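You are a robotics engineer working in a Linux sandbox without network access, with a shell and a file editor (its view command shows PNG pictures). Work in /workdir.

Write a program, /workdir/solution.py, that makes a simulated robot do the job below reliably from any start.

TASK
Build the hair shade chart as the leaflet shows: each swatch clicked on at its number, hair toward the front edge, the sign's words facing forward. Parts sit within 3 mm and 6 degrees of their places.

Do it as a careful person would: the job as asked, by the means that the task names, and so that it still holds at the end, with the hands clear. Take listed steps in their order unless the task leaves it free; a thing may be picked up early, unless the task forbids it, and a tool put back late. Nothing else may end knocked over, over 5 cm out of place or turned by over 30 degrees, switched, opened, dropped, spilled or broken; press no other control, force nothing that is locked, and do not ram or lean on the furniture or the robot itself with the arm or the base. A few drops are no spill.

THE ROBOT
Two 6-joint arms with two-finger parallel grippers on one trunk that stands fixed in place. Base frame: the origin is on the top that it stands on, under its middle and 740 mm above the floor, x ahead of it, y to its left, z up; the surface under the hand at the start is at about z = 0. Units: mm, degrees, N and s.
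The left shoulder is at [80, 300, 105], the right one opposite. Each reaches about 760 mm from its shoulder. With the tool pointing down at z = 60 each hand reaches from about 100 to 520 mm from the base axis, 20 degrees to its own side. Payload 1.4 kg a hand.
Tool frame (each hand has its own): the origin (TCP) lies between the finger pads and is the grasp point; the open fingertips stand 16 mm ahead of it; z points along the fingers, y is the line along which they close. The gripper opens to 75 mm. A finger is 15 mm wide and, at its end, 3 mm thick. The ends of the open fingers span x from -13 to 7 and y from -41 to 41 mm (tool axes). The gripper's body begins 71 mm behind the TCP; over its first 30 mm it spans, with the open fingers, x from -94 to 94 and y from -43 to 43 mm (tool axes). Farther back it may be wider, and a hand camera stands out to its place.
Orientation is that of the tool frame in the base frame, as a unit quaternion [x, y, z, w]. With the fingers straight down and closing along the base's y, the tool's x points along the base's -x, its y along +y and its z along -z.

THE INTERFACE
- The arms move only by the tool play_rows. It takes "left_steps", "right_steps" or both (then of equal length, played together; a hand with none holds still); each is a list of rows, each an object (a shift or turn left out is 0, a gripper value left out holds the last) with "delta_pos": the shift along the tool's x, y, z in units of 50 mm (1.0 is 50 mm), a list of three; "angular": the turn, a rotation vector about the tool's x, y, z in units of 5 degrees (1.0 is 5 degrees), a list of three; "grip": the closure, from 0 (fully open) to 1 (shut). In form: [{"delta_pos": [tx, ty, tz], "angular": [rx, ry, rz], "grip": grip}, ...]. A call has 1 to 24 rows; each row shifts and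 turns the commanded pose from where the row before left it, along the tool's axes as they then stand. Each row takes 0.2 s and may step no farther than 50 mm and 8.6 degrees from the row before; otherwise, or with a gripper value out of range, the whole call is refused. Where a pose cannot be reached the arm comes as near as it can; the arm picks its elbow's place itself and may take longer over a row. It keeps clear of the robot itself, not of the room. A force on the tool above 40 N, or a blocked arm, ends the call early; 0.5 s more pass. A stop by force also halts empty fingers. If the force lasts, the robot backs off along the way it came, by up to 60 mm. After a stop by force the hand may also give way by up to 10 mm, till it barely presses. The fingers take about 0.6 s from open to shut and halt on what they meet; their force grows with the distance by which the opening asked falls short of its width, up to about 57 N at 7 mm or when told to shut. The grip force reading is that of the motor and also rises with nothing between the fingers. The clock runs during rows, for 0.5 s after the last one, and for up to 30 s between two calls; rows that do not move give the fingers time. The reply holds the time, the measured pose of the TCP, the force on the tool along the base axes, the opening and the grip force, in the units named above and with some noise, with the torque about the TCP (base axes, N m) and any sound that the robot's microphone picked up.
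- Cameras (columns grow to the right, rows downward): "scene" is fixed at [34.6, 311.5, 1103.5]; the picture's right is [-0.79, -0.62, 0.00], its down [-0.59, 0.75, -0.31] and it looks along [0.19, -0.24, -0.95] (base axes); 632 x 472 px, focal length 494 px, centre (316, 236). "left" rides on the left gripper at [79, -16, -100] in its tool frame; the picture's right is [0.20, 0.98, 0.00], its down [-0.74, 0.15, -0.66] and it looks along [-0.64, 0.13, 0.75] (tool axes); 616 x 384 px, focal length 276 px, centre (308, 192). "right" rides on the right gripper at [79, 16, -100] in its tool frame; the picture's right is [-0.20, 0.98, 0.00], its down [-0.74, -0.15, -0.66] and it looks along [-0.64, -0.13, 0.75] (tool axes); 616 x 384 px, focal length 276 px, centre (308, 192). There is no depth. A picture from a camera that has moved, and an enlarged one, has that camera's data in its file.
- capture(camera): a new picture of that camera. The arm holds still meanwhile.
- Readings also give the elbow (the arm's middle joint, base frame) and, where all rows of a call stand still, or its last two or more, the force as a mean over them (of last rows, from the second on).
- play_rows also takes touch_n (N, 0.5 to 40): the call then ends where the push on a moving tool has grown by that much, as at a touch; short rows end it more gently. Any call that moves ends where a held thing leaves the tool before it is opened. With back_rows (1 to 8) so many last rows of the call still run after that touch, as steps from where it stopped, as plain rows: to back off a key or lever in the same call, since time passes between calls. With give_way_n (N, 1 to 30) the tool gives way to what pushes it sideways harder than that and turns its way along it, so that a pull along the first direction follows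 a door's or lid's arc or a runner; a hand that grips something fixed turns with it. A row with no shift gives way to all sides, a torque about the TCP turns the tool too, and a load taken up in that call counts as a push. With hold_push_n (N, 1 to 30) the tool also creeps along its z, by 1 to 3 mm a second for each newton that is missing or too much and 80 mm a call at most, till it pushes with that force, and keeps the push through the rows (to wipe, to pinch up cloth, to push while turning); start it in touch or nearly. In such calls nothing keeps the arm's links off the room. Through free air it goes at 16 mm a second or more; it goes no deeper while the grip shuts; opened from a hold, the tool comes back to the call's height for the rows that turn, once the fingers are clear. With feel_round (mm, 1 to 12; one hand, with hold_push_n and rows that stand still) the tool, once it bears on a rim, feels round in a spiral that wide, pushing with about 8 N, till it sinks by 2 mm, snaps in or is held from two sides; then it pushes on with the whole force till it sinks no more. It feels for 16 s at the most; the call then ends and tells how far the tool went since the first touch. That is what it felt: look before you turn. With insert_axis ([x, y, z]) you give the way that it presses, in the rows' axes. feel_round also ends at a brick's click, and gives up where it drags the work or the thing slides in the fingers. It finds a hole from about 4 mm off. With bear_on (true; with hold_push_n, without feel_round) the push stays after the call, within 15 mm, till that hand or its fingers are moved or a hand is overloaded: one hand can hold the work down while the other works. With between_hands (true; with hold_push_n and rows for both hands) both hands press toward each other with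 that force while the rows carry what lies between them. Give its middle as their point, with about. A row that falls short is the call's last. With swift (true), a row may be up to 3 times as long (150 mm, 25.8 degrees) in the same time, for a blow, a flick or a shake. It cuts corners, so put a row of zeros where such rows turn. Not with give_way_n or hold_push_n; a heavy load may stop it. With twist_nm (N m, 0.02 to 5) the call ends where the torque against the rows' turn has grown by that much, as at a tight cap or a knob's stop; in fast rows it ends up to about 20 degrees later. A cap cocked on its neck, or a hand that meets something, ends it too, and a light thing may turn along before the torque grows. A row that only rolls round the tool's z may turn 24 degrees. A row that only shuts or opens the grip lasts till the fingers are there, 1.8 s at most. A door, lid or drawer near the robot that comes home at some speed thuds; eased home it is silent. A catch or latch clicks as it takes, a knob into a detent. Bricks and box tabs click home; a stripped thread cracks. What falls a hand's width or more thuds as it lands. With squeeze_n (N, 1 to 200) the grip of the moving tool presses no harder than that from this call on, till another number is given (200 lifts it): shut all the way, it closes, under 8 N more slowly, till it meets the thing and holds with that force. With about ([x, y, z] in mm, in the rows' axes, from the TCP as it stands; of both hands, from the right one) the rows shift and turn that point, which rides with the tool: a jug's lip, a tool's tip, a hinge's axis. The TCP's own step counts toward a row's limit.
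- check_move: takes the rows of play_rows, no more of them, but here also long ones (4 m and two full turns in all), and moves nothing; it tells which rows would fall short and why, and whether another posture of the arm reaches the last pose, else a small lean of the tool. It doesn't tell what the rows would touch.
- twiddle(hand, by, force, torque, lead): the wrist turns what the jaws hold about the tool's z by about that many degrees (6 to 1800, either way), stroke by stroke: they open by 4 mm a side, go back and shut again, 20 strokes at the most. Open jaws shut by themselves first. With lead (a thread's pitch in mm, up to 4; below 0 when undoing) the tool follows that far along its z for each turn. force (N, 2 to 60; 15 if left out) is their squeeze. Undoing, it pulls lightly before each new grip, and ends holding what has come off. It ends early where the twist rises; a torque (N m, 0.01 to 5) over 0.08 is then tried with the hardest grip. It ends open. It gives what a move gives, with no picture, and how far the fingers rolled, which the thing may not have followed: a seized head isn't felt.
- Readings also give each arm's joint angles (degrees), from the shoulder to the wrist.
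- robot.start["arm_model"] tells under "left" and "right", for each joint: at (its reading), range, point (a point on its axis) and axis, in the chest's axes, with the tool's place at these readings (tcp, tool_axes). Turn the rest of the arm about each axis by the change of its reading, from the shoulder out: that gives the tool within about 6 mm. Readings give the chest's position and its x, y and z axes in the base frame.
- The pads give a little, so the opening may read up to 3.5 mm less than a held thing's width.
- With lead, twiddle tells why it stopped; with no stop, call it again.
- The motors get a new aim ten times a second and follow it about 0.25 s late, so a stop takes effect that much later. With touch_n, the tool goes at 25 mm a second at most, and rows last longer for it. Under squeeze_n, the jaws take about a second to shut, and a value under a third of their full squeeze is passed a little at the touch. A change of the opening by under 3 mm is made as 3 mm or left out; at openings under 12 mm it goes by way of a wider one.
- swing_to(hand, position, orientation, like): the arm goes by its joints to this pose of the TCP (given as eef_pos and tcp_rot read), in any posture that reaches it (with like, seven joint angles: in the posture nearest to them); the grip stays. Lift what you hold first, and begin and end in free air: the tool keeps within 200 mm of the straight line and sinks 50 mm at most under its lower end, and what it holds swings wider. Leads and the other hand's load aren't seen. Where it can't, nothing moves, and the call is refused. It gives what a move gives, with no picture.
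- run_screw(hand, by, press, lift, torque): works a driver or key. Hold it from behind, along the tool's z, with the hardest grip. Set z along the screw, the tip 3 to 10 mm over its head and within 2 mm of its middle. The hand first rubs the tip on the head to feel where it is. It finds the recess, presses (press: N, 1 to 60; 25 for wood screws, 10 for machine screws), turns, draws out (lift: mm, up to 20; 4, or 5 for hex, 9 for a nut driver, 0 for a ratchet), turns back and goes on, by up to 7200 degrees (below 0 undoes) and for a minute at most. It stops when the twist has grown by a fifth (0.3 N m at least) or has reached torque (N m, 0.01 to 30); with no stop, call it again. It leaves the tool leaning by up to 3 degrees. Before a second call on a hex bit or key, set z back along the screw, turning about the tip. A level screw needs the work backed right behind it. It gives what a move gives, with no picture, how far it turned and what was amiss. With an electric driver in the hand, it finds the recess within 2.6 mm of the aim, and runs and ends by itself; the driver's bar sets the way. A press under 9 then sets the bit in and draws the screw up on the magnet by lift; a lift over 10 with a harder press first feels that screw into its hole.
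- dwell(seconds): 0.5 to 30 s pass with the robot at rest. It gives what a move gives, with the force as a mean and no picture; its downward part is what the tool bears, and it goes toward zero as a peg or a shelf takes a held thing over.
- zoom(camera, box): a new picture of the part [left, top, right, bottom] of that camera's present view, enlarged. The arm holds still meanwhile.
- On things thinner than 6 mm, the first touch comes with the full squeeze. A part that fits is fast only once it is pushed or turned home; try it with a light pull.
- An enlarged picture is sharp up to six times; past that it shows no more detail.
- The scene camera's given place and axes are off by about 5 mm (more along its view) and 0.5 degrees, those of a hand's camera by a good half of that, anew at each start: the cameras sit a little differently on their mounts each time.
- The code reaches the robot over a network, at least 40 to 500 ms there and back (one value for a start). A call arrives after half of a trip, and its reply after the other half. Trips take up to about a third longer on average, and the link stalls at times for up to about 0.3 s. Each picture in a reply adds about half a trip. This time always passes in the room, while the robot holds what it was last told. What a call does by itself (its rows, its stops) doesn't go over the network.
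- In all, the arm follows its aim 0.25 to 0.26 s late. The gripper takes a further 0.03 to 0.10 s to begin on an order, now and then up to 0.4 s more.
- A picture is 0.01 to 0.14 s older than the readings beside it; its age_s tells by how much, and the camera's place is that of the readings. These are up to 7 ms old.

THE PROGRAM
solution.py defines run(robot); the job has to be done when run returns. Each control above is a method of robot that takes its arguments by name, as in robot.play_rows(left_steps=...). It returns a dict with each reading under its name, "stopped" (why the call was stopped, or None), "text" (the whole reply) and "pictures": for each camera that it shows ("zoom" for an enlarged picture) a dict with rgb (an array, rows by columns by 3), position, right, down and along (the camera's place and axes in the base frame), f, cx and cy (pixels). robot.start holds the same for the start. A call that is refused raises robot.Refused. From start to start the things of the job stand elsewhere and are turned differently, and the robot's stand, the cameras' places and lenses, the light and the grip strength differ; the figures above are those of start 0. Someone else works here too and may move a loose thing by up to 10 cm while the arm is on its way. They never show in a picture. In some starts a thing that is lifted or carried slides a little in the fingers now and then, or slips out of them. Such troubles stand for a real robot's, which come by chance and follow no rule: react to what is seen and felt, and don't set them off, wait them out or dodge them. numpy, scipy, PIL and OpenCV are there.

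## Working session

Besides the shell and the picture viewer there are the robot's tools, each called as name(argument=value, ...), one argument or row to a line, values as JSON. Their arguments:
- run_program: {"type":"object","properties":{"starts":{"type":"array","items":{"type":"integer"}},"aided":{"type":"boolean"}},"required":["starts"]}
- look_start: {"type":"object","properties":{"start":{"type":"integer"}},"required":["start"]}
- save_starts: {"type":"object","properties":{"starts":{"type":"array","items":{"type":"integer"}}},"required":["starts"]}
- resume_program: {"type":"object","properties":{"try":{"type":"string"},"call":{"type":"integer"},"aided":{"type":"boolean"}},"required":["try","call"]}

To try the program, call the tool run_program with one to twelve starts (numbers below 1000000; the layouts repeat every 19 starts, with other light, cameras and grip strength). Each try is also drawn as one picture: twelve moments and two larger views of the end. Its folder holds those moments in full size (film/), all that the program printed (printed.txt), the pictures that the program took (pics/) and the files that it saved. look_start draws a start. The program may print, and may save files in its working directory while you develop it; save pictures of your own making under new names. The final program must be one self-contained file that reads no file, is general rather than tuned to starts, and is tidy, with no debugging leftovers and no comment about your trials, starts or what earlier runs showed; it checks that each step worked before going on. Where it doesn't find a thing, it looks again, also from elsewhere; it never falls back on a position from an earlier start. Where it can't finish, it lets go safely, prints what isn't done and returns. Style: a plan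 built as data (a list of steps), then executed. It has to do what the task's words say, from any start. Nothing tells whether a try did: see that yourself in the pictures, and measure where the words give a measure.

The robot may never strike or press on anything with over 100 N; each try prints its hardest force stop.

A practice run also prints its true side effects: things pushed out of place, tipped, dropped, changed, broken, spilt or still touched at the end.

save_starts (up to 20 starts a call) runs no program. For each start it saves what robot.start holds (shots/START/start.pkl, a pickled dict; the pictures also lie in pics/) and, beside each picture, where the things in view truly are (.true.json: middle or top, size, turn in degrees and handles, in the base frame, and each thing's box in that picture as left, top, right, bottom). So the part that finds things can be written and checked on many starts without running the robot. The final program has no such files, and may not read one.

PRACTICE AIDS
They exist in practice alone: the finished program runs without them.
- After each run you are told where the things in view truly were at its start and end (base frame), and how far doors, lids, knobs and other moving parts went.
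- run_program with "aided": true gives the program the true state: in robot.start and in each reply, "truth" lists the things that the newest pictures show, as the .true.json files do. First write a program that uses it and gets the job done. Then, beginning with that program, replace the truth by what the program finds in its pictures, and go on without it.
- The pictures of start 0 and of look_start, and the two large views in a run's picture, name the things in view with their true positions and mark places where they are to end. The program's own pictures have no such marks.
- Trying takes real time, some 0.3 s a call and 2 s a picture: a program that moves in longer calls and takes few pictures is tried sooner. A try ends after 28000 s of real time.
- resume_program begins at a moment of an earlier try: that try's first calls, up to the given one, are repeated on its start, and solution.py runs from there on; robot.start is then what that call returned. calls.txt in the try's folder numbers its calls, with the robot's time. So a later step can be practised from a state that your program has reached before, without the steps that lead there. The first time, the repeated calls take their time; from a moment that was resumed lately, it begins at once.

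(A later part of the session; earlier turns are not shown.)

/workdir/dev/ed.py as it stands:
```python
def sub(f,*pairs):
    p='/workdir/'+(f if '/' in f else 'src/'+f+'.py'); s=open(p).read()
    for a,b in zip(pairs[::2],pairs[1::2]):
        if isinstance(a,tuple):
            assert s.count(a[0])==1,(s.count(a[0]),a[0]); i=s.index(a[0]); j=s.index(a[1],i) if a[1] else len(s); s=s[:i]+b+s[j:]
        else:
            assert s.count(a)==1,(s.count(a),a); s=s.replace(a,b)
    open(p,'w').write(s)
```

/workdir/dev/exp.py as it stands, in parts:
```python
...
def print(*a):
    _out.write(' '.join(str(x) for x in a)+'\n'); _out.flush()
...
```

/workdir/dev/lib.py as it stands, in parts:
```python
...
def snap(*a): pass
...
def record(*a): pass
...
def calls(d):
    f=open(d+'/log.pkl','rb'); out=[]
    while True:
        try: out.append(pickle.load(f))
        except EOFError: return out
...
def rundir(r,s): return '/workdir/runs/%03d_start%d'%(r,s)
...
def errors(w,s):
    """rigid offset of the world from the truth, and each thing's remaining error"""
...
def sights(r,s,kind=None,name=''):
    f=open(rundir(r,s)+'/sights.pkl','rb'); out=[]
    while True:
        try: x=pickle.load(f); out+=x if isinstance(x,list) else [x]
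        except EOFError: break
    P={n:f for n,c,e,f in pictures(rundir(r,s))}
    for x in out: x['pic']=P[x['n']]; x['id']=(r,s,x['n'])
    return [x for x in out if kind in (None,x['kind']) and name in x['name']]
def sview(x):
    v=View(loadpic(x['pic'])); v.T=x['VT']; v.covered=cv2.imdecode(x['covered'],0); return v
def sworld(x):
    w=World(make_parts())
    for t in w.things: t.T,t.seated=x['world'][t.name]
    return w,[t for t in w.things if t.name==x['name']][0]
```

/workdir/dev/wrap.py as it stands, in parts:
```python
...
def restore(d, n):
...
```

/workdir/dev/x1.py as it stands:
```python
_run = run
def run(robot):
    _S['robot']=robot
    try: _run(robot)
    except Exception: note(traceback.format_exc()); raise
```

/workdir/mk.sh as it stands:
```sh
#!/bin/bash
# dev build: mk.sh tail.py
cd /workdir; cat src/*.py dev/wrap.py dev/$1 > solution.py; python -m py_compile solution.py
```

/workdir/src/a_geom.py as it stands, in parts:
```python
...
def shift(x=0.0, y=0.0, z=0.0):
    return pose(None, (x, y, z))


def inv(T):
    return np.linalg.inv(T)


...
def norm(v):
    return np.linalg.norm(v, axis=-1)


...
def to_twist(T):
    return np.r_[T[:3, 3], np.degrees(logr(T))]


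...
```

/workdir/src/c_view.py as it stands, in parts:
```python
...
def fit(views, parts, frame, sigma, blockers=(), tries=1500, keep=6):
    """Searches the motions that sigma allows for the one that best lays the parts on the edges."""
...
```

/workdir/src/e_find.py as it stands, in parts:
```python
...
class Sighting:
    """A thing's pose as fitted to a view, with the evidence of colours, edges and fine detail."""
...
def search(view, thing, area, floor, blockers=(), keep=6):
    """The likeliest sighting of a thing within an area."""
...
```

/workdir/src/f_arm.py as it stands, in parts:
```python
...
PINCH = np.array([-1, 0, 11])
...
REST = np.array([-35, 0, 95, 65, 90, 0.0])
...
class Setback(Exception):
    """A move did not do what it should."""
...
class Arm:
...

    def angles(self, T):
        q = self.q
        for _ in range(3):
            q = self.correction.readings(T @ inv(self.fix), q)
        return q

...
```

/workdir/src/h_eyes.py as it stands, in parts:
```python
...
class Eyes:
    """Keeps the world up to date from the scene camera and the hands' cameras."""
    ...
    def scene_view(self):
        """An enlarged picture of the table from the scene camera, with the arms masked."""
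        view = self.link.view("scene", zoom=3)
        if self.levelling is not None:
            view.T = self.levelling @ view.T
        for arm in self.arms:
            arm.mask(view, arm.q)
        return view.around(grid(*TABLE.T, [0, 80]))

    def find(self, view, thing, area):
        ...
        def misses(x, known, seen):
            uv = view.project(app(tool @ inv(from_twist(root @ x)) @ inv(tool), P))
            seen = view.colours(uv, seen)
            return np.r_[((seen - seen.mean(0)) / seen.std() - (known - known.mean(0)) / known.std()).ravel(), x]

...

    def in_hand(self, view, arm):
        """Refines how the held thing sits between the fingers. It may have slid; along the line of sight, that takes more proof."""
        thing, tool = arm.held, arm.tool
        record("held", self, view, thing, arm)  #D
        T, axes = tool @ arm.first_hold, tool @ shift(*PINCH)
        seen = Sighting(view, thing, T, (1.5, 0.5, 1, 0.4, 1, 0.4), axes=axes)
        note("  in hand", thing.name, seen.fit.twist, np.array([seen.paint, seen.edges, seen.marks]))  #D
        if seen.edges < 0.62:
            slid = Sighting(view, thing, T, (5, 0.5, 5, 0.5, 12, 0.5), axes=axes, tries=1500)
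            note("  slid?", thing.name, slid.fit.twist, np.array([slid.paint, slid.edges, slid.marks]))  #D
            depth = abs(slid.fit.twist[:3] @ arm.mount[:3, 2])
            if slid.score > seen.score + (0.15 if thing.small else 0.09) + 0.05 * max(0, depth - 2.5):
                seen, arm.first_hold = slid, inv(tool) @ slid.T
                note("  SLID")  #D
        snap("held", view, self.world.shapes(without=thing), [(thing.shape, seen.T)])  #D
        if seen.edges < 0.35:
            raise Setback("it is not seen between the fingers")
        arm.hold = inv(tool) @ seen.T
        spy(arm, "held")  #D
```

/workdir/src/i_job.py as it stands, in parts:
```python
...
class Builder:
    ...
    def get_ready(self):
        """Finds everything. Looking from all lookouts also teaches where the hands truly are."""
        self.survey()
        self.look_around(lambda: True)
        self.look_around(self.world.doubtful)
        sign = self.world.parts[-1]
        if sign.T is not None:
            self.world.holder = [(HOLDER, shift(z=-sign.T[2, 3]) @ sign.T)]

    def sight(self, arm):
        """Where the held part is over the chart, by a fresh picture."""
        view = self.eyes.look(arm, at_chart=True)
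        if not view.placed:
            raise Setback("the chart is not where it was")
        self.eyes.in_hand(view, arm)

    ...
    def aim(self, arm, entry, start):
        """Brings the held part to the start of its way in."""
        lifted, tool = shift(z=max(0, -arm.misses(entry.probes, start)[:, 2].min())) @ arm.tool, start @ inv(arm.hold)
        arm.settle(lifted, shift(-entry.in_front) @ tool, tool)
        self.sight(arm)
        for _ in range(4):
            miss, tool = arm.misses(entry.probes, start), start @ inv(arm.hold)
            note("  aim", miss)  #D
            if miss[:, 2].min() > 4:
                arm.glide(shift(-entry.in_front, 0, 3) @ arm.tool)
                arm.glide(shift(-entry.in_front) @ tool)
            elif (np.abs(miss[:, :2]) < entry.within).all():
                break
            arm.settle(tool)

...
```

```bash
cd /workdir && cat dev/downs.py | head -20; for r in 029 031 032; do python dev/downs.py $r; done > /tmp/downs.txt; python - <<'E'
import re,numpy as np
rows=[]
for l in open('/tmp/downs.txt'):
    if 'swatch' in l and '->' in l:
        z=[float(x) for x in re.findall(r'-?\d+\.\d*',l.split('->')[1])]; g=re.search(r'\[(.*?)\]',l).group(1).split()
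        rows.append((z[2],float(g[0]),l.strip()))
print(np.histogram([r[0] for r in rows],np.arange(-3,8.1,.5)))
for g in sorted({r[1] for r in rows}): z=np.array([r[0] for r in rows if r[1]==g]); print(g,len(z),np.percentile(z,[10,50,90]).round(1),(z>2.5).sum())
for r in rows:
    if r[0]>2: print(r[2][:150])
E
```

```text
import re,sys,glob
for d in sorted(sum((glob.glob('/workdir/runs/%s_*'%a) for a in sys.argv[1:]),[])):
    try: L=open(d+'/out.txt').read().splitlines()
    except: continue
    print('==',d)
    cur=None
    for l in L:
        if ' move ' in l: mv=re.sub(r'.*move (\w+).*grip (\[.*?\]).*',r'\1 \2',l); hs=[]
        if 'in hand' in l:
            m=re.search(r'in hand (.*?) \[(.*?)\] \[(.*?)\]',l); name=m.group(1); v=[float(x) for x in m.group(2).split()]; hs.append('(%.1f %.1f %.1f|%.2f)'%(v[0],v[2],v[4],float(m.group(3).split()[1])))
        if 'slid?' in l or 'SLID' in l: hs.append(l.split(None,2)[2])
        if 'DOWN' in l:
            print(l.split()[0],name,mv,' '.join(hs),'->',re.search(r'\[\[.*?\]\]',l).group(0)); hs=[]
(array([ 0,  0,  0,  0,  8, 21, 59, 52, 28, 13,  4,  3, 10,  7,  8,  3,  2,
        0,  1,  0,  0,  0]), array([-3. , -2.5, -2. , -1.5, -1. , -0.5,  0. ,  0.5,  1. ,  1.5,  2. ,
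        2.5,  3. ,  3.5,  4. ,  4.5,  5. ,  5.5,  6. ,  6.5,  7. ,  7.5,
        8. ]))
-0.13 14 [-0.1  2.8  4.9] 9
0.0 1 [0.3 0.3 0.3] 0
0.13 74 [-0.1  0.5  1.3] 1
0.26 76 [-0.2  0.6  2.8] 8
0.38 20 [0.3 0.9 4.1] 4
0.5 34 [0.2 1.3 4.1] 12
174 swatch 4.0 right [ 0.5 0. -0.87] (0.1 -0.2 -0.7|0.86) (0.1 -0.2 -0.6|0.78) -> [[-0.32 -0.24 3.67]]
178 swatch 4.0 right [ 0.5 0. -0.87] (0.2 -0.2 -0.2|0.80) -> [[0.15 0.36 3.73]]
181 swatch 4.0 right [ 0.5 0. -0.87] (0.1 -0.3 -0.5|0.81) -> [[1.42 0.26 4.12]]
215 swatch 5.6 right [ 0.5 0. -0.87] (0.1 -0.4 0.4|0.83) (0.1 -0.4 0.6|0.77) -> [[0.63 0.39 4.03]]
247 swatch 5.6 left [ 0.38 0. -0.92] (-0.1 0.1 0.7|0.79) (-0.4 -0.6 -0.7|0.78) -> [[ 0.17 -0.32 4.27]]
312 swatch 9.5 right [ 0.26 0. -0.97] (-1.1 0.4 -0.4|0.81) (-0.6 -0.2 -0.4|0.78) -> [[-0.62 0.12 4.64]]
148 swatch 4.0 right [ 0.5 0. -0.87] (0.4 0.2 -0.2|0.86) (0.0 0.0 -0.3|0.81) -> [[1.06 0.67 3.23]]
220 swatch 5.6 right [ 0.5 0. -0.87] (-1.0 -0.6 0.5|0.84) (-1.1 -0.8 0.1|0.81) -> [[ 0.87 -0.27 4.77]]
294 swatch 9.5 right [ 0.13 0. -0.99] (0.7 0.1 0.8|0.83) (0.8 0.1 1.0|0.80) -> [[-0.54 0.85 2.45]]
290 swatch 9.5 right [ 0.26 0. -0.97] (0.1 0.1 -0.0|0.62) slid? swatch 9.5 [-0.06 -0.26 0.48 -0.01 0.09 0.08] [0.52 0.62 0.11] (-0.0 0.4 0.1|0.72) -> 
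186 swatch 4.0 right [ 0.5 0. -0.87] (0.8 0.0 0.2|0.83) (0.7 -0.2 -0.8|0.73) -> [[0.57 1.32 3.09]]
206 swatch 7.0 right [ 0.26 0. -0.97] (0.2 0.7 -0.2|0.78) (0.7 0.2 0.0|0.72) -> [[-0.29 0.13 3.48]]
210 swatch 7.0 right [ 0.26 0. -0.97] (0.8 0.1 0.0|0.77) -> [[-0.04 -0.22 3.79]]
214 swatch 7.0 right [ 0.26 0. -0.97] (0.6 0.2 -0.1|0.72) -> [[0.97 0.23 3.5 ]]
312 swatch 8.3 right [ 0.13 0. -0.99] (-0.3 0.3 0.8|0.75) (0.8 0.3 -0.1|0.73) -> [[-1.11 0.59 4.02]]
392 swatch B1 right [ 0.13 0. -0.99] (-0.1 0.5 0.7|0.75) (0.2 -0.7 -0.5|0.84) -> [[0.44 0.38 2.01]]
336 swatch 9.5 right [ 0.26 0. -0.97] (0.2 -0.3 -0.1|0.78) (0.1 0.4 -0.6|0.82) -> [[0.81 1.1 2.45]]
140 swatch 4.0 right [ 0.5 0. -0.87] (0.3 -0.1 -0.1|0.87) (0.2 -0.2 -0.5|0.80) -> [[0.36 0.8 3.35]]
244 swatch 6.4 right [ 0.26 0. -0.97] (-0.6 -0.1 -0.4|0.86) (-0.6 -0.1 -0.6|0.83) -> [[0.86 0.27 3.89]]
261 swatch 6.4 right [ 0.38 0. -0.92] (0.1 0.2 -0.5|0.81) (0.1 0.0 -0.8|0.80) -> [[0.4 0.03 3.78]]
265 swatch 6.4 right [ 0.38 0. -0.92] (0.1 -0.0 -0.8|0.80) -> [[-0.16 0.45 4.05]]
268 swatch 6.4 right [ 0.38 0. -0.92] (0.1 -0.0 -0.8|0.80) -> [[0.17 0.19 4.16]]
154 swatch 4.0 right [ 0.5 0. -0.87] (0.4 0.3 -0.1|0.84) (0.6 -0.2 -1.1|0.84) -> [[1.05 0.3 4.26]]
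223 swatch 5.6 right [ 0.5 0. -0.87] (-0.1 -0.2 0.1|0.79) (-0.3 -0.3 -0.4|0.75) -> [[0.17 0.35 5.02]]
267 swatch 8.3 right [ 0.26 0. -0.97] (0.1 0.2 -0.2|0.76) (0.1 0.1 -0.3|0.75) -> [[-0.71 -0.02 3.67]]
332 swatch V2 right [ 0.26 0. -0.97] (0.8 0.2 -0.3|0.71) (0.8 -0.2 -0.8|0.76) -> [[-0.54 0.86 2.06]]
138 swatch 1.0 right [ 0.5 0. -0.87] (0.6 -0.0 -0.3|0.76) (0.7 -0.2 -0.6|0.85) -> [[0.09 0.08 3.28]]
143 swatch 1.0 right [ 0.5 0. -0.87] (0.5 0.1 0.1|0.79) -> [[ 0.73 -0.54 3.12]]
163 swatch 4.0 right [ 0.26 0. -0.97] (-0.0 -1.1 -1.2|0.91) (1.1 0.1 -0.4|0.88) -> [[-1.55 0.01 3.09]]
366 swatch V2 right [-0.13 0. -0.99] (0.2 -0.1 0.0|0.88) (0.2 -0.3 0.0|0.79) -> [[-0.33 1.08 3.35]]
370 swatch V2 right [-0.13 0. -0.99] (0.2 0.0 0.4|0.83) -> [[0.13 0.55 2.76]]
374 swatch V2 right [-0.13 0. -0.99] (0.2 -0.2 0.2|0.82) -> [[0.44 0.76 2.87]]
377 swatch V2 right [-0.13 0. -0.99] (0.2 0.0 0.4|0.80) -> [[-1.17 0.11 5. ]]
382 swatch V2 right [-0.13 0. -0.99] (0.2 -0.4 0.0|0.81) -> [[-0.31 1.82 3.33]]
387 swatch V2 right [-0.13 0. -0.99] (0.2 0.1 0.4|0.82) -> [[-0.24 -0.93 6.33]]
393 swatch V2 right [-0.13 0. -0.99] (0.2 0.1 0.5|0.81) -> [[0.4 1.37 3.19]]
397 swatch V2 right [-0.13 0. -0.99] (0.2 -0.3 0.1|0.81) -> [[-0.91 2.2 4.56]]
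434 swatch V2 right [-0.13 0. -0.99] (-1.4 -1.2 -0.3|0.86) (-1.4 -0.7 0.5|0.83) -> [[-0.99 1.25 2.66]]
```

```bash
cd /workdir && cat > dev/t24.py <<'E'
exec(open('/workdir/dev/lib.py').read())
for d in sorted(glob.glob('/workdir/runs/03[12]_*')):
    L=calls(d); st=pickle.load(open(d+'/start.pkl','rb'))
    for h in ('left','right'):
        Q=np.array([e[h+'_joint angles'] for n,_,_,e in L if h+'_joint angles' in e and _!='capture'])
        print(os.path.basename(d),h,np.unique(Q[:,4])[-8:],st['arm_model'][h]['range'][4])
d=rundir(32,166); L=calls(d)
for n,nm,a,e in L[170:192]:
    if 'right_joint angles' in e: print(n,nm,e['right_joint angles'],e['right_gripper_width'],e['right_wrist_force'],e['right_wrist_torque'])
E
python dev/t24.py
```

```text
031_start137 left [79.6 79.7 79.8 79.9 80.  80.1 80.6 80.7] [-88.0, 88.0]
031_start137 right [80.1 80.2 80.5 81.1 82.1 82.2 82.8 85.8] [-88.0, 88.0]
031_start142 left [79.4 79.6 79.7 79.8 80.  80.1 80.5 80.9] [-88.0, 88.0]
031_start142 right [79.5 79.6 79.7 79.9 80.  80.2 81.5 81.6] [-88.0, 88.0]
031_start143 left [79.9 80.  80.1 80.7 80.8 83.5 85.4 86. ] [-88.0, 88.0]
031_start143 right [80.3 80.7 80.8 81.1 81.5 81.6 81.9 82.2] [-88.0, 88.0]
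031_start150 left [79.5 79.6 79.7 79.9 80.  80.1 80.2 84.3] [-88.0, 88.0]
031_start150 right [79.6 79.7 79.8 79.9 80.3 80.4 81.7 81.9] [-88.0, 88.0]
031_start151 left [79.8 79.9 80.  80.1 80.2 80.3 80.6 87.5] [-88.0, 88.0]
031_start151 right [79.6 79.7 79.8 80.5 80.6 80.7 81.1 83. ] [-88.0, 88.0]
031_start440044 left [79.6 79.7 79.9 80.5 80.6 80.9 81.1 87.6] [-88.0, 88.0]
031_start440044 right [79.4 79.5 79.7 79.8 80.2 80.4 82.1 85.7] [-88.0, 88.0]
032_start153 left [79.6 79.7 79.8 79.9 80.1 80.2 81.  81.2] [-88.0, 88.0]
032_start153 right [79.5 79.6 79.8 79.9 80.  80.1 80.4 81.8] [-88.0, 88.0]
032_start154 left [79.1 79.2 79.4 79.5 79.6 79.7 79.9 80.2] [-88.0, 88.0]
032_start154 right [79.6 79.8 80.  80.1 80.2 80.3 80.4 81.1] [-88.0, 88.0]
032_start157 left [79.3 79.4 79.6 79.8 80.  80.1 80.2 80.4] [-88.0, 88.0]
032_start157 right [79.8 79.9 80.1 80.3 80.4 80.5 81.9 83.5] [-88.0, 88.0]
032_start159 left [79.6 79.8 79.9 80.1 80.2 80.5 80.7 81.6] [-88.0, 88.0]
032_start159 right [79.4 79.6 79.7 79.8 80.  80.3 81.5 85.3] [-88.0, 88.0]
032_start160 left [79.6 79.7 79.8 80.  80.1 80.2 80.3 87.5] [-88.0, 88.0]
032_start160 right [80.2 80.3 80.6 81.8 82.4 82.5 83.  85.2] [-88.0, 88.0]
032_start166 left [79.5 79.6 79.7 79.8 79.9 80.1 80.2 80.3] [-88.0, 88.0]
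032_start166 right [80.4 80.7 80.9 81.1 81.4 81.5 81.7 81.9] [-88.0, 88.0]
171 play_rows [44.0, 48.2, 0.0, 49.1, 66.0, 100.2, 45.6] 0.0 [-0.2, -0.1, 0.6] [0.03, -0.05, -0.04]
172 play_rows [44.0, 48.8, 0.0, 43.8, 70.2, 100.4, 45.6] 0.0 [-1.8, -2.1, -1.6] [0.01, -0.04, 0.01]
173 play_rows [18.6, -13.2, 0.0, 131.2, 57.0, 90.2, 19.7] 45.4 [0.9, 0.2, -0.3] [0.01, 0.04, -0.01]
175 play_rows [18.5, -12.1, 0.0, 137.4, 48.9, 90.2, 21.1] 35.3 [-0.2, 0.4, 0.9] [0.0, -0.04, 0.01]
176 play_rows [18.5, -12.1, 0.0, 137.3, 48.9, 90.2, 21.1] 18.5 [0.4, -0.7, -0.2] [0.01, 0.0, 0.0]
177 play_rows [18.5, -14.8, 0.0, 132.1, 56.4, 90.2, 21.1] 18.5 [0.3, -0.4, -1.1] [-0.03, 0.0, 0.01]
178 play_rows [36.5, 50.1, 0.0, 45.4, 78.0, 89.8, 39.0] 18.5 [-1.3, -0.6, -0.9] [0.01, -0.03, 0.01]
180 play_rows [36.0, 52.8, 0.0, 42.9, 78.4, 89.5, 38.5] 21.3 [-0.7, -0.3, 0.2] [-0.04, -0.03, -0.01]
182 play_rows [35.6, 53.4, 0.0, 42.7, 78.6, 89.4, 38.2] 21.3 [1.2, 0.6, -1.3] [-0.03, -0.02, -0.01]
183 play_rows [35.6, 53.2, 0.0, 43.1, 78.1, 89.5, 38.5] 21.3 [0.0, -0.3, -0.3] [-0.01, -0.02, 0.03]
184 play_rows [35.7, 51.4, 0.0, 48.4, 74.0, 89.0, 38.2] 21.3 [0.4, -0.5, 3.5] [-0.03, -0.03, 0.02]
185 play_rows [35.7, 51.6, 0.0, 48.4, 74.1, 89.0, 38.1] 34.2 [0.0, -1.0, -0.3] [0.0, 0.0, 0.01]
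186 play_rows [35.4, 54.1, 0.0, 36.8, 81.7, 89.2, 37.9] 34.2 [-3.9, -2.5, -1.8] [0.06, -0.06, 0.02]
188 play_rows [34.7, 58.6, 0.0, 30.4, 81.5, 89.5, 37.5] 0.0 [-1.9, -2.0, -0.7] [0.08, -0.05, 0.01]
189 swing_to [34.7, 58.6, 0.0, 30.4, 81.5, 89.5, 37.5] 0.0 [-1.1, -0.5, -0.5] [0.1, -0.12, -0.05]
190 swing_to [34.7, 58.7, 0.0, 30.3, 81.1, 89.5, 37.6] 0.0 [-2.8, -1.6, -1.2] [0.02, -0.04, 0.05]
191 play_rows [34.7, 58.5, 0.0, 30.7, 80.9, 89.5, 37.6] 12.9 [0.6, 1.2, 0.2] [-0.01, 0.0, 0.0]
192 play_rows [34.3, 64.0, 0.0, 17.9, 81.4, 89.6, 37.3] 12.9 [1.3, 1.7, -0.2] [0.05, -0.12, -0.02]
```

```bash
cd /workdir && cat > dev/t24.py <<'E'
exec(open('/workdir/dev/lib.py').read())
for d in sorted(glob.glob('/workdir/runs/03[12]_*')+glob.glob('/workdir/runs/029_*')):
    L=calls(d); n=int(sorted(glob.glob(d+'/c0*.pkl'))[-1][-8:-4]); b=restore(d,n)
    for a in b.arms:
        h=a.hand; Q=np.array([e[h+'_joint angles'] for n,_,_,e in L if h+'_joint angles' in e and _!='capture'])
        print(os.path.basename(d),h,Q[:,4].max(),a.correction.errors(np.array([35,55,35,80,90,37.]))[1],to_twist(a.correction.errors(np.array([35,55,35,80,90,37.]))[2]))
print(a.chain.limits.T)
E
python dev/t24.py
```

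```text
029_start119 left 81.0 [-0.37 -0.32  0.83  0.22 -2.38  1.33] [ 0.37 -0.98  0.46 -0.29 -0.15 -0.13]
029_start119 right 83.9 [ 0.09  0.46  0.4   0.08  0.77 -1.17] [-0.26 -0.56 -0.22 -0.25 -0.21 -0.41]
029_start123 left 80.5 [-0.63 -0.5   1.28  1.1  -0.54  2.44] [-0.28  0.38 -1.61 -0.4   0.03 -0.19]
029_start123 right 81.5 [ 0.59  0.03  0.86  1.96  0.82 -2.86] [-0.58 -0.34  0.23  0.27 -0.03 -0.08]
029_start124 left 86.1 [ 0.43  0.31 -0.1  -3.09  0.45  0.94] [ 0.28  0.18 -0.18 -0.35  0.24 -0.19]
029_start124 right 82.4 [-0.77  0.8   0.57  2.01 -2.51 -2.2 ] [ 0.53 -0.19  0.46  0.28  0.24 -0.04]
029_start132 left 81.0 [-1.06  0.45  0.05  0.33 -1.73  5.7 ] [ 0.91 -0.99  0.59 -0.21  0.13 -0.17]
029_start132 right 81.0 [ 0.09  0.67  0.63  2.5   1.49 -1.73] [ 0.35  0.52  0.25  0.28  0.07 -0.13]
029_start220022 left 81.9 [-0.11  0.33  0.59 -2.25 -1.25 -0.65] [ 0.35 -0.78  0.37 -0.36 -0.13 -0.1 ]
029_start220022 right 81.0 [-0.01  0.59  0.43  2.98  2.16 -1.21] [ 0.   -1.25 -0.52 -0.01 -0.12 -0.26]
029_start440044 left 80.6 [-0.12 -0.57  0.96 -2.45  0.29 -0.91] [-1.64 -0.46  0.23 -0.17 -0.55 -0.4 ]
029_start440044 right 82.1 [ 0.18 -2.57  2.25 -1.01  0.74  0.3 ] [-0.94  1.28  0.63 -0.15  0.01  0.03]
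031_start137 left 80.7 [-0.24  0.34 -0.06 -2.28 -0.   -1.18] [ 0.93 -0.52 -0.05 -0.11  0.02 -0.15]
031_start137 right 85.8 [ 0.79  0.16  0.24 -1.52  0.72  0.33] [-1.    0.34 -0.72  0.11 -0.28  0.  ]
031_start142 left 80.9 [-0.36  0.58 -0.05  1.08 -0.38  2.44] [-0.46 -0.31 -1.44 -0.14  0.08 -0.09]
031_start142 right 81.6 [ 0.28  1.    0.51  1.27  0.45 -2.97] [-0.18  0.32 -0.02  0.09 -0.15 -0.02]
031_start143 left 86.0 [-0.17  0.32 -0.03 -3.14  0.57  0.84] [ 1.39 -0.08 -0.34 -0.37  0.23 -0.07]
031_start143 right 82.2 [-0.29  0.73  0.7   1.97 -2.59 -2.06] [-0.67 -1.19 -0.68  0.06  0.18 -0.01]
031_start150 left 84.3 [ 0.33  0.34 -0.24 -1.69  0.45 -1.22] [-0.43 -0.43  0.43 -0.16 -0.04 -0.01]
031_start150 right 81.9 [-0.15  0.55  0.52  0.59  0.07 -2.59] [ 0.1   0.1   0.   -0.01  0.24 -0.3 ]
031_start151 left 87.5 [-0.04  0.75 -0.11  0.42 -1.61  6.29] [ 0.51 -2.32 -0.54 -0.44 -0.03 -0.17]
031_start151 right 83.0 [-0.24  0.24  1.    2.33  1.38 -1.24] [ 0.67 -0.5  -0.2   0.37 -0.04 -0.16]
031_start440044 left 87.6 [-0.02  0.18  0.76 -2.75  0.08 -0.97] [-0.8  -0.28  0.42 -0.08 -0.11  0.  ]
031_start440044 right 85.7 [ 0.62  0.07  0.16 -1.28  0.61  0.44] [-0.27  0.59 -0.13 -0.12  0.06 -0.28]
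032_start153 left 81.2 [-0.28  1.    0.78 -0.92 -0.25 -2.37] [-0.54 -0.78 -0.66 -0.31  0.3  -0.14]
032_start153 right 81.8 [ 0.43  0.72  0.23 -0.24  0.31  2.96] [-0.25  0.1  -0.23  0.23  0.35 -0.  ]
032_start154 left 80.2 [-0.41  0.64  0.37 -2.48 -1.36 -1.07] [ 0.7   0.14  0.53 -0.39  0.01  0.01]
032_start154 right 81.1 [ 0.76  0.83  0.29  2.82  2.2  -1.11] [-0.14 -0.1  -0.71  0.2   0.1  -0.06]
032_start157 left 80.4 [-0.61  0.01  0.43  0.16 -2.36  1.43] [-0.03 -0.68  0.71 -0.31  0.21 -0.11]
032_start157 right 83.5 [ 0.49  0.77  0.02  0.18  0.82 -1.21] [-0.52 -0.69 -0.49 -0.16  0.15 -0.16]
032_start159 left 81.6 [-0.19  0.48  0.35  1.98  0.67 -1.28] [-0.1  -1.47 -0.04 -0.43  0.07 -0.07]
032_start159 right 85.3 [ 0.2   0.2   0.85  0.79 -0.99  2.18] [ 0.39  1.03 -1.03  0.36  0.12 -0.01]
032_start160 left 87.5 [-0.1   0.83  0.01  1.24  0.92 -0.38] [ 0.38 -1.49 -0.44 -0.58  0.26  0.05]
032_start160 right 85.2 [ 0.17  1.01  0.25 -0.72 -0.06 -1.83] [ 0.86  0.3  -0.68 -0.05  0.18 -0.19]
032_start166 left 80.3 [ 0.91  0.39 -0.04 -3.18  1.21 -1.  ] [-0.15  0.3  -0.25 -0.22  0.27  0.03]
032_start166 right 81.9 [-0.68  0.74 -0.04  5.6  -0.44 -1.58] [ 8.06  0.61  2.08  0.04  0.01 -0.06]
[[-148.  -88.    2.  -88.    2. -118.]
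 [ 173.  118.  175.   88.  178.  118.]]
```

```bash
cd /workdir && awk '/CHECKPOINT right post/{f=1} f' runs/032_start153/out.txt | grep -v "confirm\|settle\|look" | cut -c1-200 | head -70; ls runs/032_start153/s04[4-9]* runs/032_start153/s05*
```

```text
437 930 == CHECKPOINT right post real 1685 cpu 132 rss 568
437 930  move right 3.57 False  [ 320.08 -245.53 15. ] 80 90 grip [-0.99 0. 0.13] [ 0. 0. 16.]
440 953   lying right post [-0.01 -1.22 -0.73 -2.43 0.04 -2.2 ] [0.86 0.57 0. ]
440 953   lying right post [ 3.26 -1.07 -4.41 2.46 -1.75 -0.42] [0.87 0.9 0. ]
440 953   hunt right post [ 497.42 -247.93 1.61] -175 87 [ 0.87 0.93 -0. 0.05]
440 953 == CHECKPOINT right post real 1727 cpu 151 rss 568
440 953  move right 3.66 False  [ 320.08 -245.53 15. ] 80 90 grip [-0.99 0. 0.13] [ 0. 0. 16.]
442 972   lying right post [-0.9 -0.23 0.21 -0.6 0.3 -0.44] [0.71 0.69 0. ]
444 977   width 17.3
447 985   in hand right post [-0.99 -0.62 -1.74 0.08 1.12 0.4 ] [0.28 0.67 0. ]
450 990 == CHECKPOINT right post real 1794 cpu 167 rss 568
450 990  move right 1.9 True  [463.24 20.83 16. ] -176 0 grip [-0.71 0. -0.71] [ 0. 0. 54.]
452 997   lying right post [ 0.35 2.85 -2.11 0.18 2.43 -0.21] [0.99 0.9 0. ]
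455 1005   width 17.0
456 1007    ROUTE right post 6 [104.34 89.11 73.86 53.49 27.98 6.6 0. 0. 0. 0. 0. 0. ] [ 318.96 -300.65 63.31 455.05 12.1 102.59]
459 1014   in hand right post [ 0.63 -0.23 -0. 0.03 -0. -0.13] [0.55 0.93 0. ]
461 1018   in hand right post [ 1.31 -0.17 -0.45 -0.06 0.13 0.06] [0.47 0.77 0. ]
461 1018   aim [[-2.79 -1.72 -3.71]]
462 1021   aim [[-0.76 -1.31 -1.6 ]]
463 1024   aim [[-0.13 -1.07 -2.3 ]]
464 1029   DOWN [[ 1.64 0.15 -1.44]] [ 0.1 -1.9 -0.2]
467 1032   lying right post [ 0.77 0.22 -0.26 0.13 0.17 -0.54] [0.6 0.89 0.24]
467 1032   RESULT right post [ -0.69 -0.26 -0.26 -0.25 0.23 179.46]
467 1032 == CHECKPOINT right post real 1866 cpu 172 rss 568
467 1032  move left 1.44 False  [326. 332. 5.9] 160 0 grip [ 0. -0.5 -0.87] [ 0. 0. 54.]
470 1044   lying right post [-0.05 -2.54 -1. -1.05 -0.02 2.45] [0.81 0.88 0.35]
472 1050   width 17.3
476 1059   in hand right post [ 2.07 0.24 -0.26 0.46 -0.2 0.05] [0.63 0.82 0.09]
479 1065 == CHECKPOINT right post real 1919 cpu 176 rss 568
479 1065  move left 0.08 True  [463.24 20.83 16. ] -176 0 grip [-0.38 0. -0.92] [ 0. 0. 54.]
481 1069   lying right post [-0.46 -2.82 -0.11 0.48 0.13 1.65] [0.88 0.8 0.35]
483 1075   width 17.3
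486 1081   in hand right post [-0.33 0.1 -0.16 -0.07 -0.31 -0.1 ] [0.48 0.69 0. ]
488 1084   in hand right post [ 0.12 0.02 -0.49 0.05 -0.46 0. ] [0.51 0.72 0. ]
488 1084   aim [[-2.47 -0.56 -2.37]]
489 1088   aim [[-0.68 0.14 -3.46]]
490 1093   DOWN [[ 0.92 -0.19 -0.25]] [0.7 0.4 1.1]
493 1096   lying right post [ 3.48 1.04 -1.88 1.39 -1.77 3.22] [0.8 0.82 0.35]
493 1096   hunt right post [463.44 20.26 16. ] 93 0 [0.74 0.71 0.35 0.12]
493 1096   RESULT right post [-0.16 0.58 -0. -0. -0. -0.89]
508 1114   chart [ 0.02 0.02 0. -0. 0. -0. ] 0.67 3303 [ 0.02 0.02 0. -0. 0. -0. ] 0.67
510 1130 == CHECKPOINT sign real 2026 cpu 188 rss 568
510 1130  move right 2.12 True  [456.59 120.62 32. ] 4 0 grip [ 0. 0.79 -0.61] [ 0. -45. 52.]
513 1136   lying sign [ 0.44 1.82 -0.52 0.37 -0.34 0.11] [0.46 0.86 0. ]
515 1142   width 2.7
518 1150   in hand sign [-0.31 -0.45 -0.08 -0.14 0.2 0.03] [0.54 0.79 0. ]
520 1154   in hand sign [-0.38 -0.39 0.04 -0.12 0.22 -0.07] [0.5 0.77 0. ]
520 1154   aim [[-1.75 -2.09 -5.04] [-1.39 -1.74 -7.5 ]]
521 1157   aim [[-1.93 0.02 -1.36] [-1.24 0.25 -2.72]]
522 1160   aim [[-0.22 -1.12 -1.23] [-0.44 -1.08 -1.64]]
526 1182   DOWN [[ 0.25 0.32 31.32] [ 0.79 0.36 31.11]] [ 0. -0.3 0.2]
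528 1188   DOWN [[ 0.03 2.17 -0.91] [-0.28 2.14 1.17]] [ 0. -0.5 -0.1]
531 1191   lying sign [ 1.82 0.54 -0.87 -0.13 -1.37 -0.41] [0.38 0.82 0. ]
531 1191   RESULT sign [ 2.58 0.29 -0.86 -0.22 -1.36 -0.41]
548 1208   chart [ 0.09 -0.05 0. 0. 0. -0.02] 0.66 3339 [ 0.09 -0.05 0. 0. 0. -0.02] 0.66
550 1224 == CHECKPOINT end real 2194 cpu 196 rss 596
runs/032_start153/s0440_lying.jpg
runs/032_start153/s0442_lying.jpg
runs/032_start153/s0447_held.jpg
runs/032_start153/s0452_lying.jpg
runs/032_start153/s0459_held.jpg
runs/032_start153/s0461_held.jpg
runs/032_start153/s0467_lying.jpg
runs/032_start153/s0470_lying.jpg
runs/032_start153/s0476_held.jpg
runs/032_start153/s0481_lying.jpg
runs/032_start153/s0486_held.jpg
runs/032_start153/s0488_held.jpg
runs/032_start153/s0493_lying.jpg
runs/032_start153/s0508_survey.jpg
runs/032_start153/s0513_lying.jpg
runs/032_start153/s0518_held.jpg
runs/032_start153/s0520_held.jpg
runs/032_start153/s0531_lying.jpg
runs/032_start153/s0548_survey.jpg
```

```bash
cd /workdir && cat > /tmp/e.py <<'E'
exec(open('/workdir/dev/ed.py').read())
sub('h_eyes',('    def in_hand(self, view, arm):','        snap("held"'),'''    def in_hand(self, view, arm, held_up=False):
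        """Refines how the held thing sits between the fingers. If it looks amiss or is held up, it may have slid down or swung."""
        thing, tool = arm.held, arm.tool
        record("held", self, view, thing, arm)  #D
        T, axes = tool @ arm.first_hold, tool @ shift(*PINCH)

        def merit(slid):
            x, y, z = (slid.T @ inv(T) @ axes - axes)[:3, 3]
            return slid.score - 0.06 * max(0, norm([x, y, max(z, 0)]) - 2)

        seen = Sighting(view, thing, T, (1.5, 0.5, 1, 0.4, 1, 0.4), axes=axes)
        note("  in hand", thing.name, seen.fit.twist, np.array([seen.paint, seen.edges, seen.marks]))  #D
        if held_up or seen.edges < 0.62:
            slid = max((Sighting(view, thing, shift(z=-z) @ T, (3, 0.5, 4, 0.5, 10, 0.5), axes=axes, tries=1000) for z in (0, 8, 18)),
                       key=merit)
            note("  slid?", thing.name, to_twist(inv(axes) @ slid.T @ inv(T) @ axes), np.array([slid.paint, slid.edges, slid.marks]))  #D
            if merit(slid) > seen.score + (0.15 if thing.small else 0.09):
                seen, arm.first_hold = slid, inv(tool) @ slid.T
                note("  SLID")  #D
''')
sub('i_job','''    def sight(self, arm):''','''    def sight(self, arm, held_up=False):''',
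'''            raise Setback("the chart is not where it was")
        self.eyes.in_hand(view, arm)''','''            raise Setback("the chart is not where it was")
        self.eyes.in_hand(view, arm, held_up)''',
'''tool, tool)
        self.sight(arm)
''','''tool, tool)
        self.sight(arm, held_up=arm.misses(entry.probes, start)[:, 2].min() > 4)
''',
'''        sign = self.world.parts[-1]
''','''        for arm in self.arms:
            arm.heed_stops()
        sign = self.world.parts[-1]
''')
sub('f_arm','''    def angles(self, T):''','''    def heed_stops(self):
        """Narrows the range of each joint whose reading is far off, since it meets its stop that much earlier."""
        offsets = 1.5 * self.correction.errors(REST)[1]
        self.chain.limits -= np.c_[np.minimum(0, offsets + 3), np.maximum(0, offsets - 3)]

    def angles(self, T):''')
E
python /tmp/e.py && cat > dev/t25.py <<'E'
exec(open('/workdir/dev/lib.py').read())
import types
def spy(*a): pass
_n=[]
def note(*a): _n.append(a)
ds=[d for d in sorted(glob.glob('/workdir/runs/0*_start*')) if int(os.path.basename(d)[:3]) in (22,23,29,31,32) and os.path.exists(d+'/my')]
for d in ds[int(sys.argv[1])::2]:
    r,s=int(os.path.basename(d)[:3]),int(d.split('start')[1])
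    import re
    up={int(l.split()[0]) for l in open(d+'/out.txt') if ' aim ' in l and min(float(x) for x in re.findall(r'-?\d+\.\d*',l.split('aim')[1])[2::3])>4}
    for e in sights(r,s,'held'):
        v=sview(e); w,th=sworld(e); arm=types.SimpleNamespace(held=th,tool=e['tool'],first_hold=e['first']); _n.clear()
        try: Eyes(None,[],w).in_hand(v,arm,e['n'] in up)
        except Setback as x: print(r,s,e['n'],x)
        if ('  SLID',) in _n or e['n'] in up: print(r,s,e['n'],e['n'] in up,*[x for a in _n for x in a])
b=restore(rundir(32,166),422)
for a in b.arms: a.heed_stops(); print(a.chain.limits.T)
E
(OMP_NUM_THREADS=1 timeout 560 python dev/t25.py 0 & OMP_NUM_THREADS=1 timeout 560 python dev/t25.py 1; wait) | cut -c1-220
```

```text
23 102 616 False   in hand sign [ 1.89 -0.32 -0.07  0.23  1.06 -0.43] [0.34 0.55 0.  ]   slid? sign [ 1.42 -0.29 -0.31 -0.14  7.46  0.15] [0.37 0.66 0.  ]   SLID
23 102 629 False   in hand sign [ 1.81 -0.33 -0.1   0.23  1.35 -0.49] [0.33 0.59 0.  ]   slid? sign [ 1.59 -0.37  0.09 -0.11  8.12  0.13] [0.36 0.71 0.  ]   SLID
23 102 644 False   in hand sign [ 1.9  -0.31 -0.04  0.21  1.83 -0.55] [0.32 0.53 0.  ]   slid? sign [ 1.45 -0.28 -0.79 -0.13  8.68  0.12] [0.36 0.73 0.  ]   SLID
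[[-148.    -88.      2.    -86.46    2.   -118.  ]
 [ 173.    118.    175.     88.    178.    118.  ]]
[[-148.    -88.      2.    -88.      2.   -118.  ]
 [ 173.    118.    175.     82.78  178.    118.  ]]
29 220022 333 False   in hand swatch B1 [-0.22  0.02  0.53  0.02 -0.47 -0.08] [ 0.47  0.58 -0.12]   slid? swatch B1 [-0.27 -0.13  0.65  0.03  3.92 -0.09] [0.45 0.68 0.1 ]   SLID
32 160 345 False   in hand swatch B1 [ 0.44 -0.2   0.72 -0.02 -0.04 -0.08] [0.3  0.6  0.05]   slid? swatch B1 [ 0.55 -0.35  0.39  0.04  4.51  0.09] [0.27 0.66 0.3 ]   SLID
32 160 425 True   in hand left post [-1.37  0.11 -0.03 -0.06 -1.04  0.01] [0.51 0.8  0.  ]   slid? left post [ 2.64 -0.2  11.74 -0.39 -0.25 -0.08] [0.64 0.75 0.35]   SLID
32 160 440 True   in hand left post [-1.46  0.08 -0.11  0.02 -1.17  0.03] [0.51 0.79 0.  ]   slid? left post [ 2.51 -0.23 11.58 -0.17 -0.39 -0.19] [0.63 0.76 0.35]   SLID
[[-148.    -88.      2.    -86.46    2.   -118.  ]
 [ 173.    118.    175.     88.    178.    118.  ]]
[[-148.    -88.      2.    -88.      2.   -118.  ]
 [ 173.    118.    175.     82.78  178.    118.  ]]
```

```bash
cd /workdir && ./mk.sh x1.py && python -c "
import random; random.seed(5)
print([random.randrange(100,50000)*19+k for k in (0,3,6,11,12,13)])"; df -h /workdir | tail -1
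```

```text
[777518, 319963, 925553, 448335, 861643, 923204]
/dev/vda        252G   12G   70G  15% /
```

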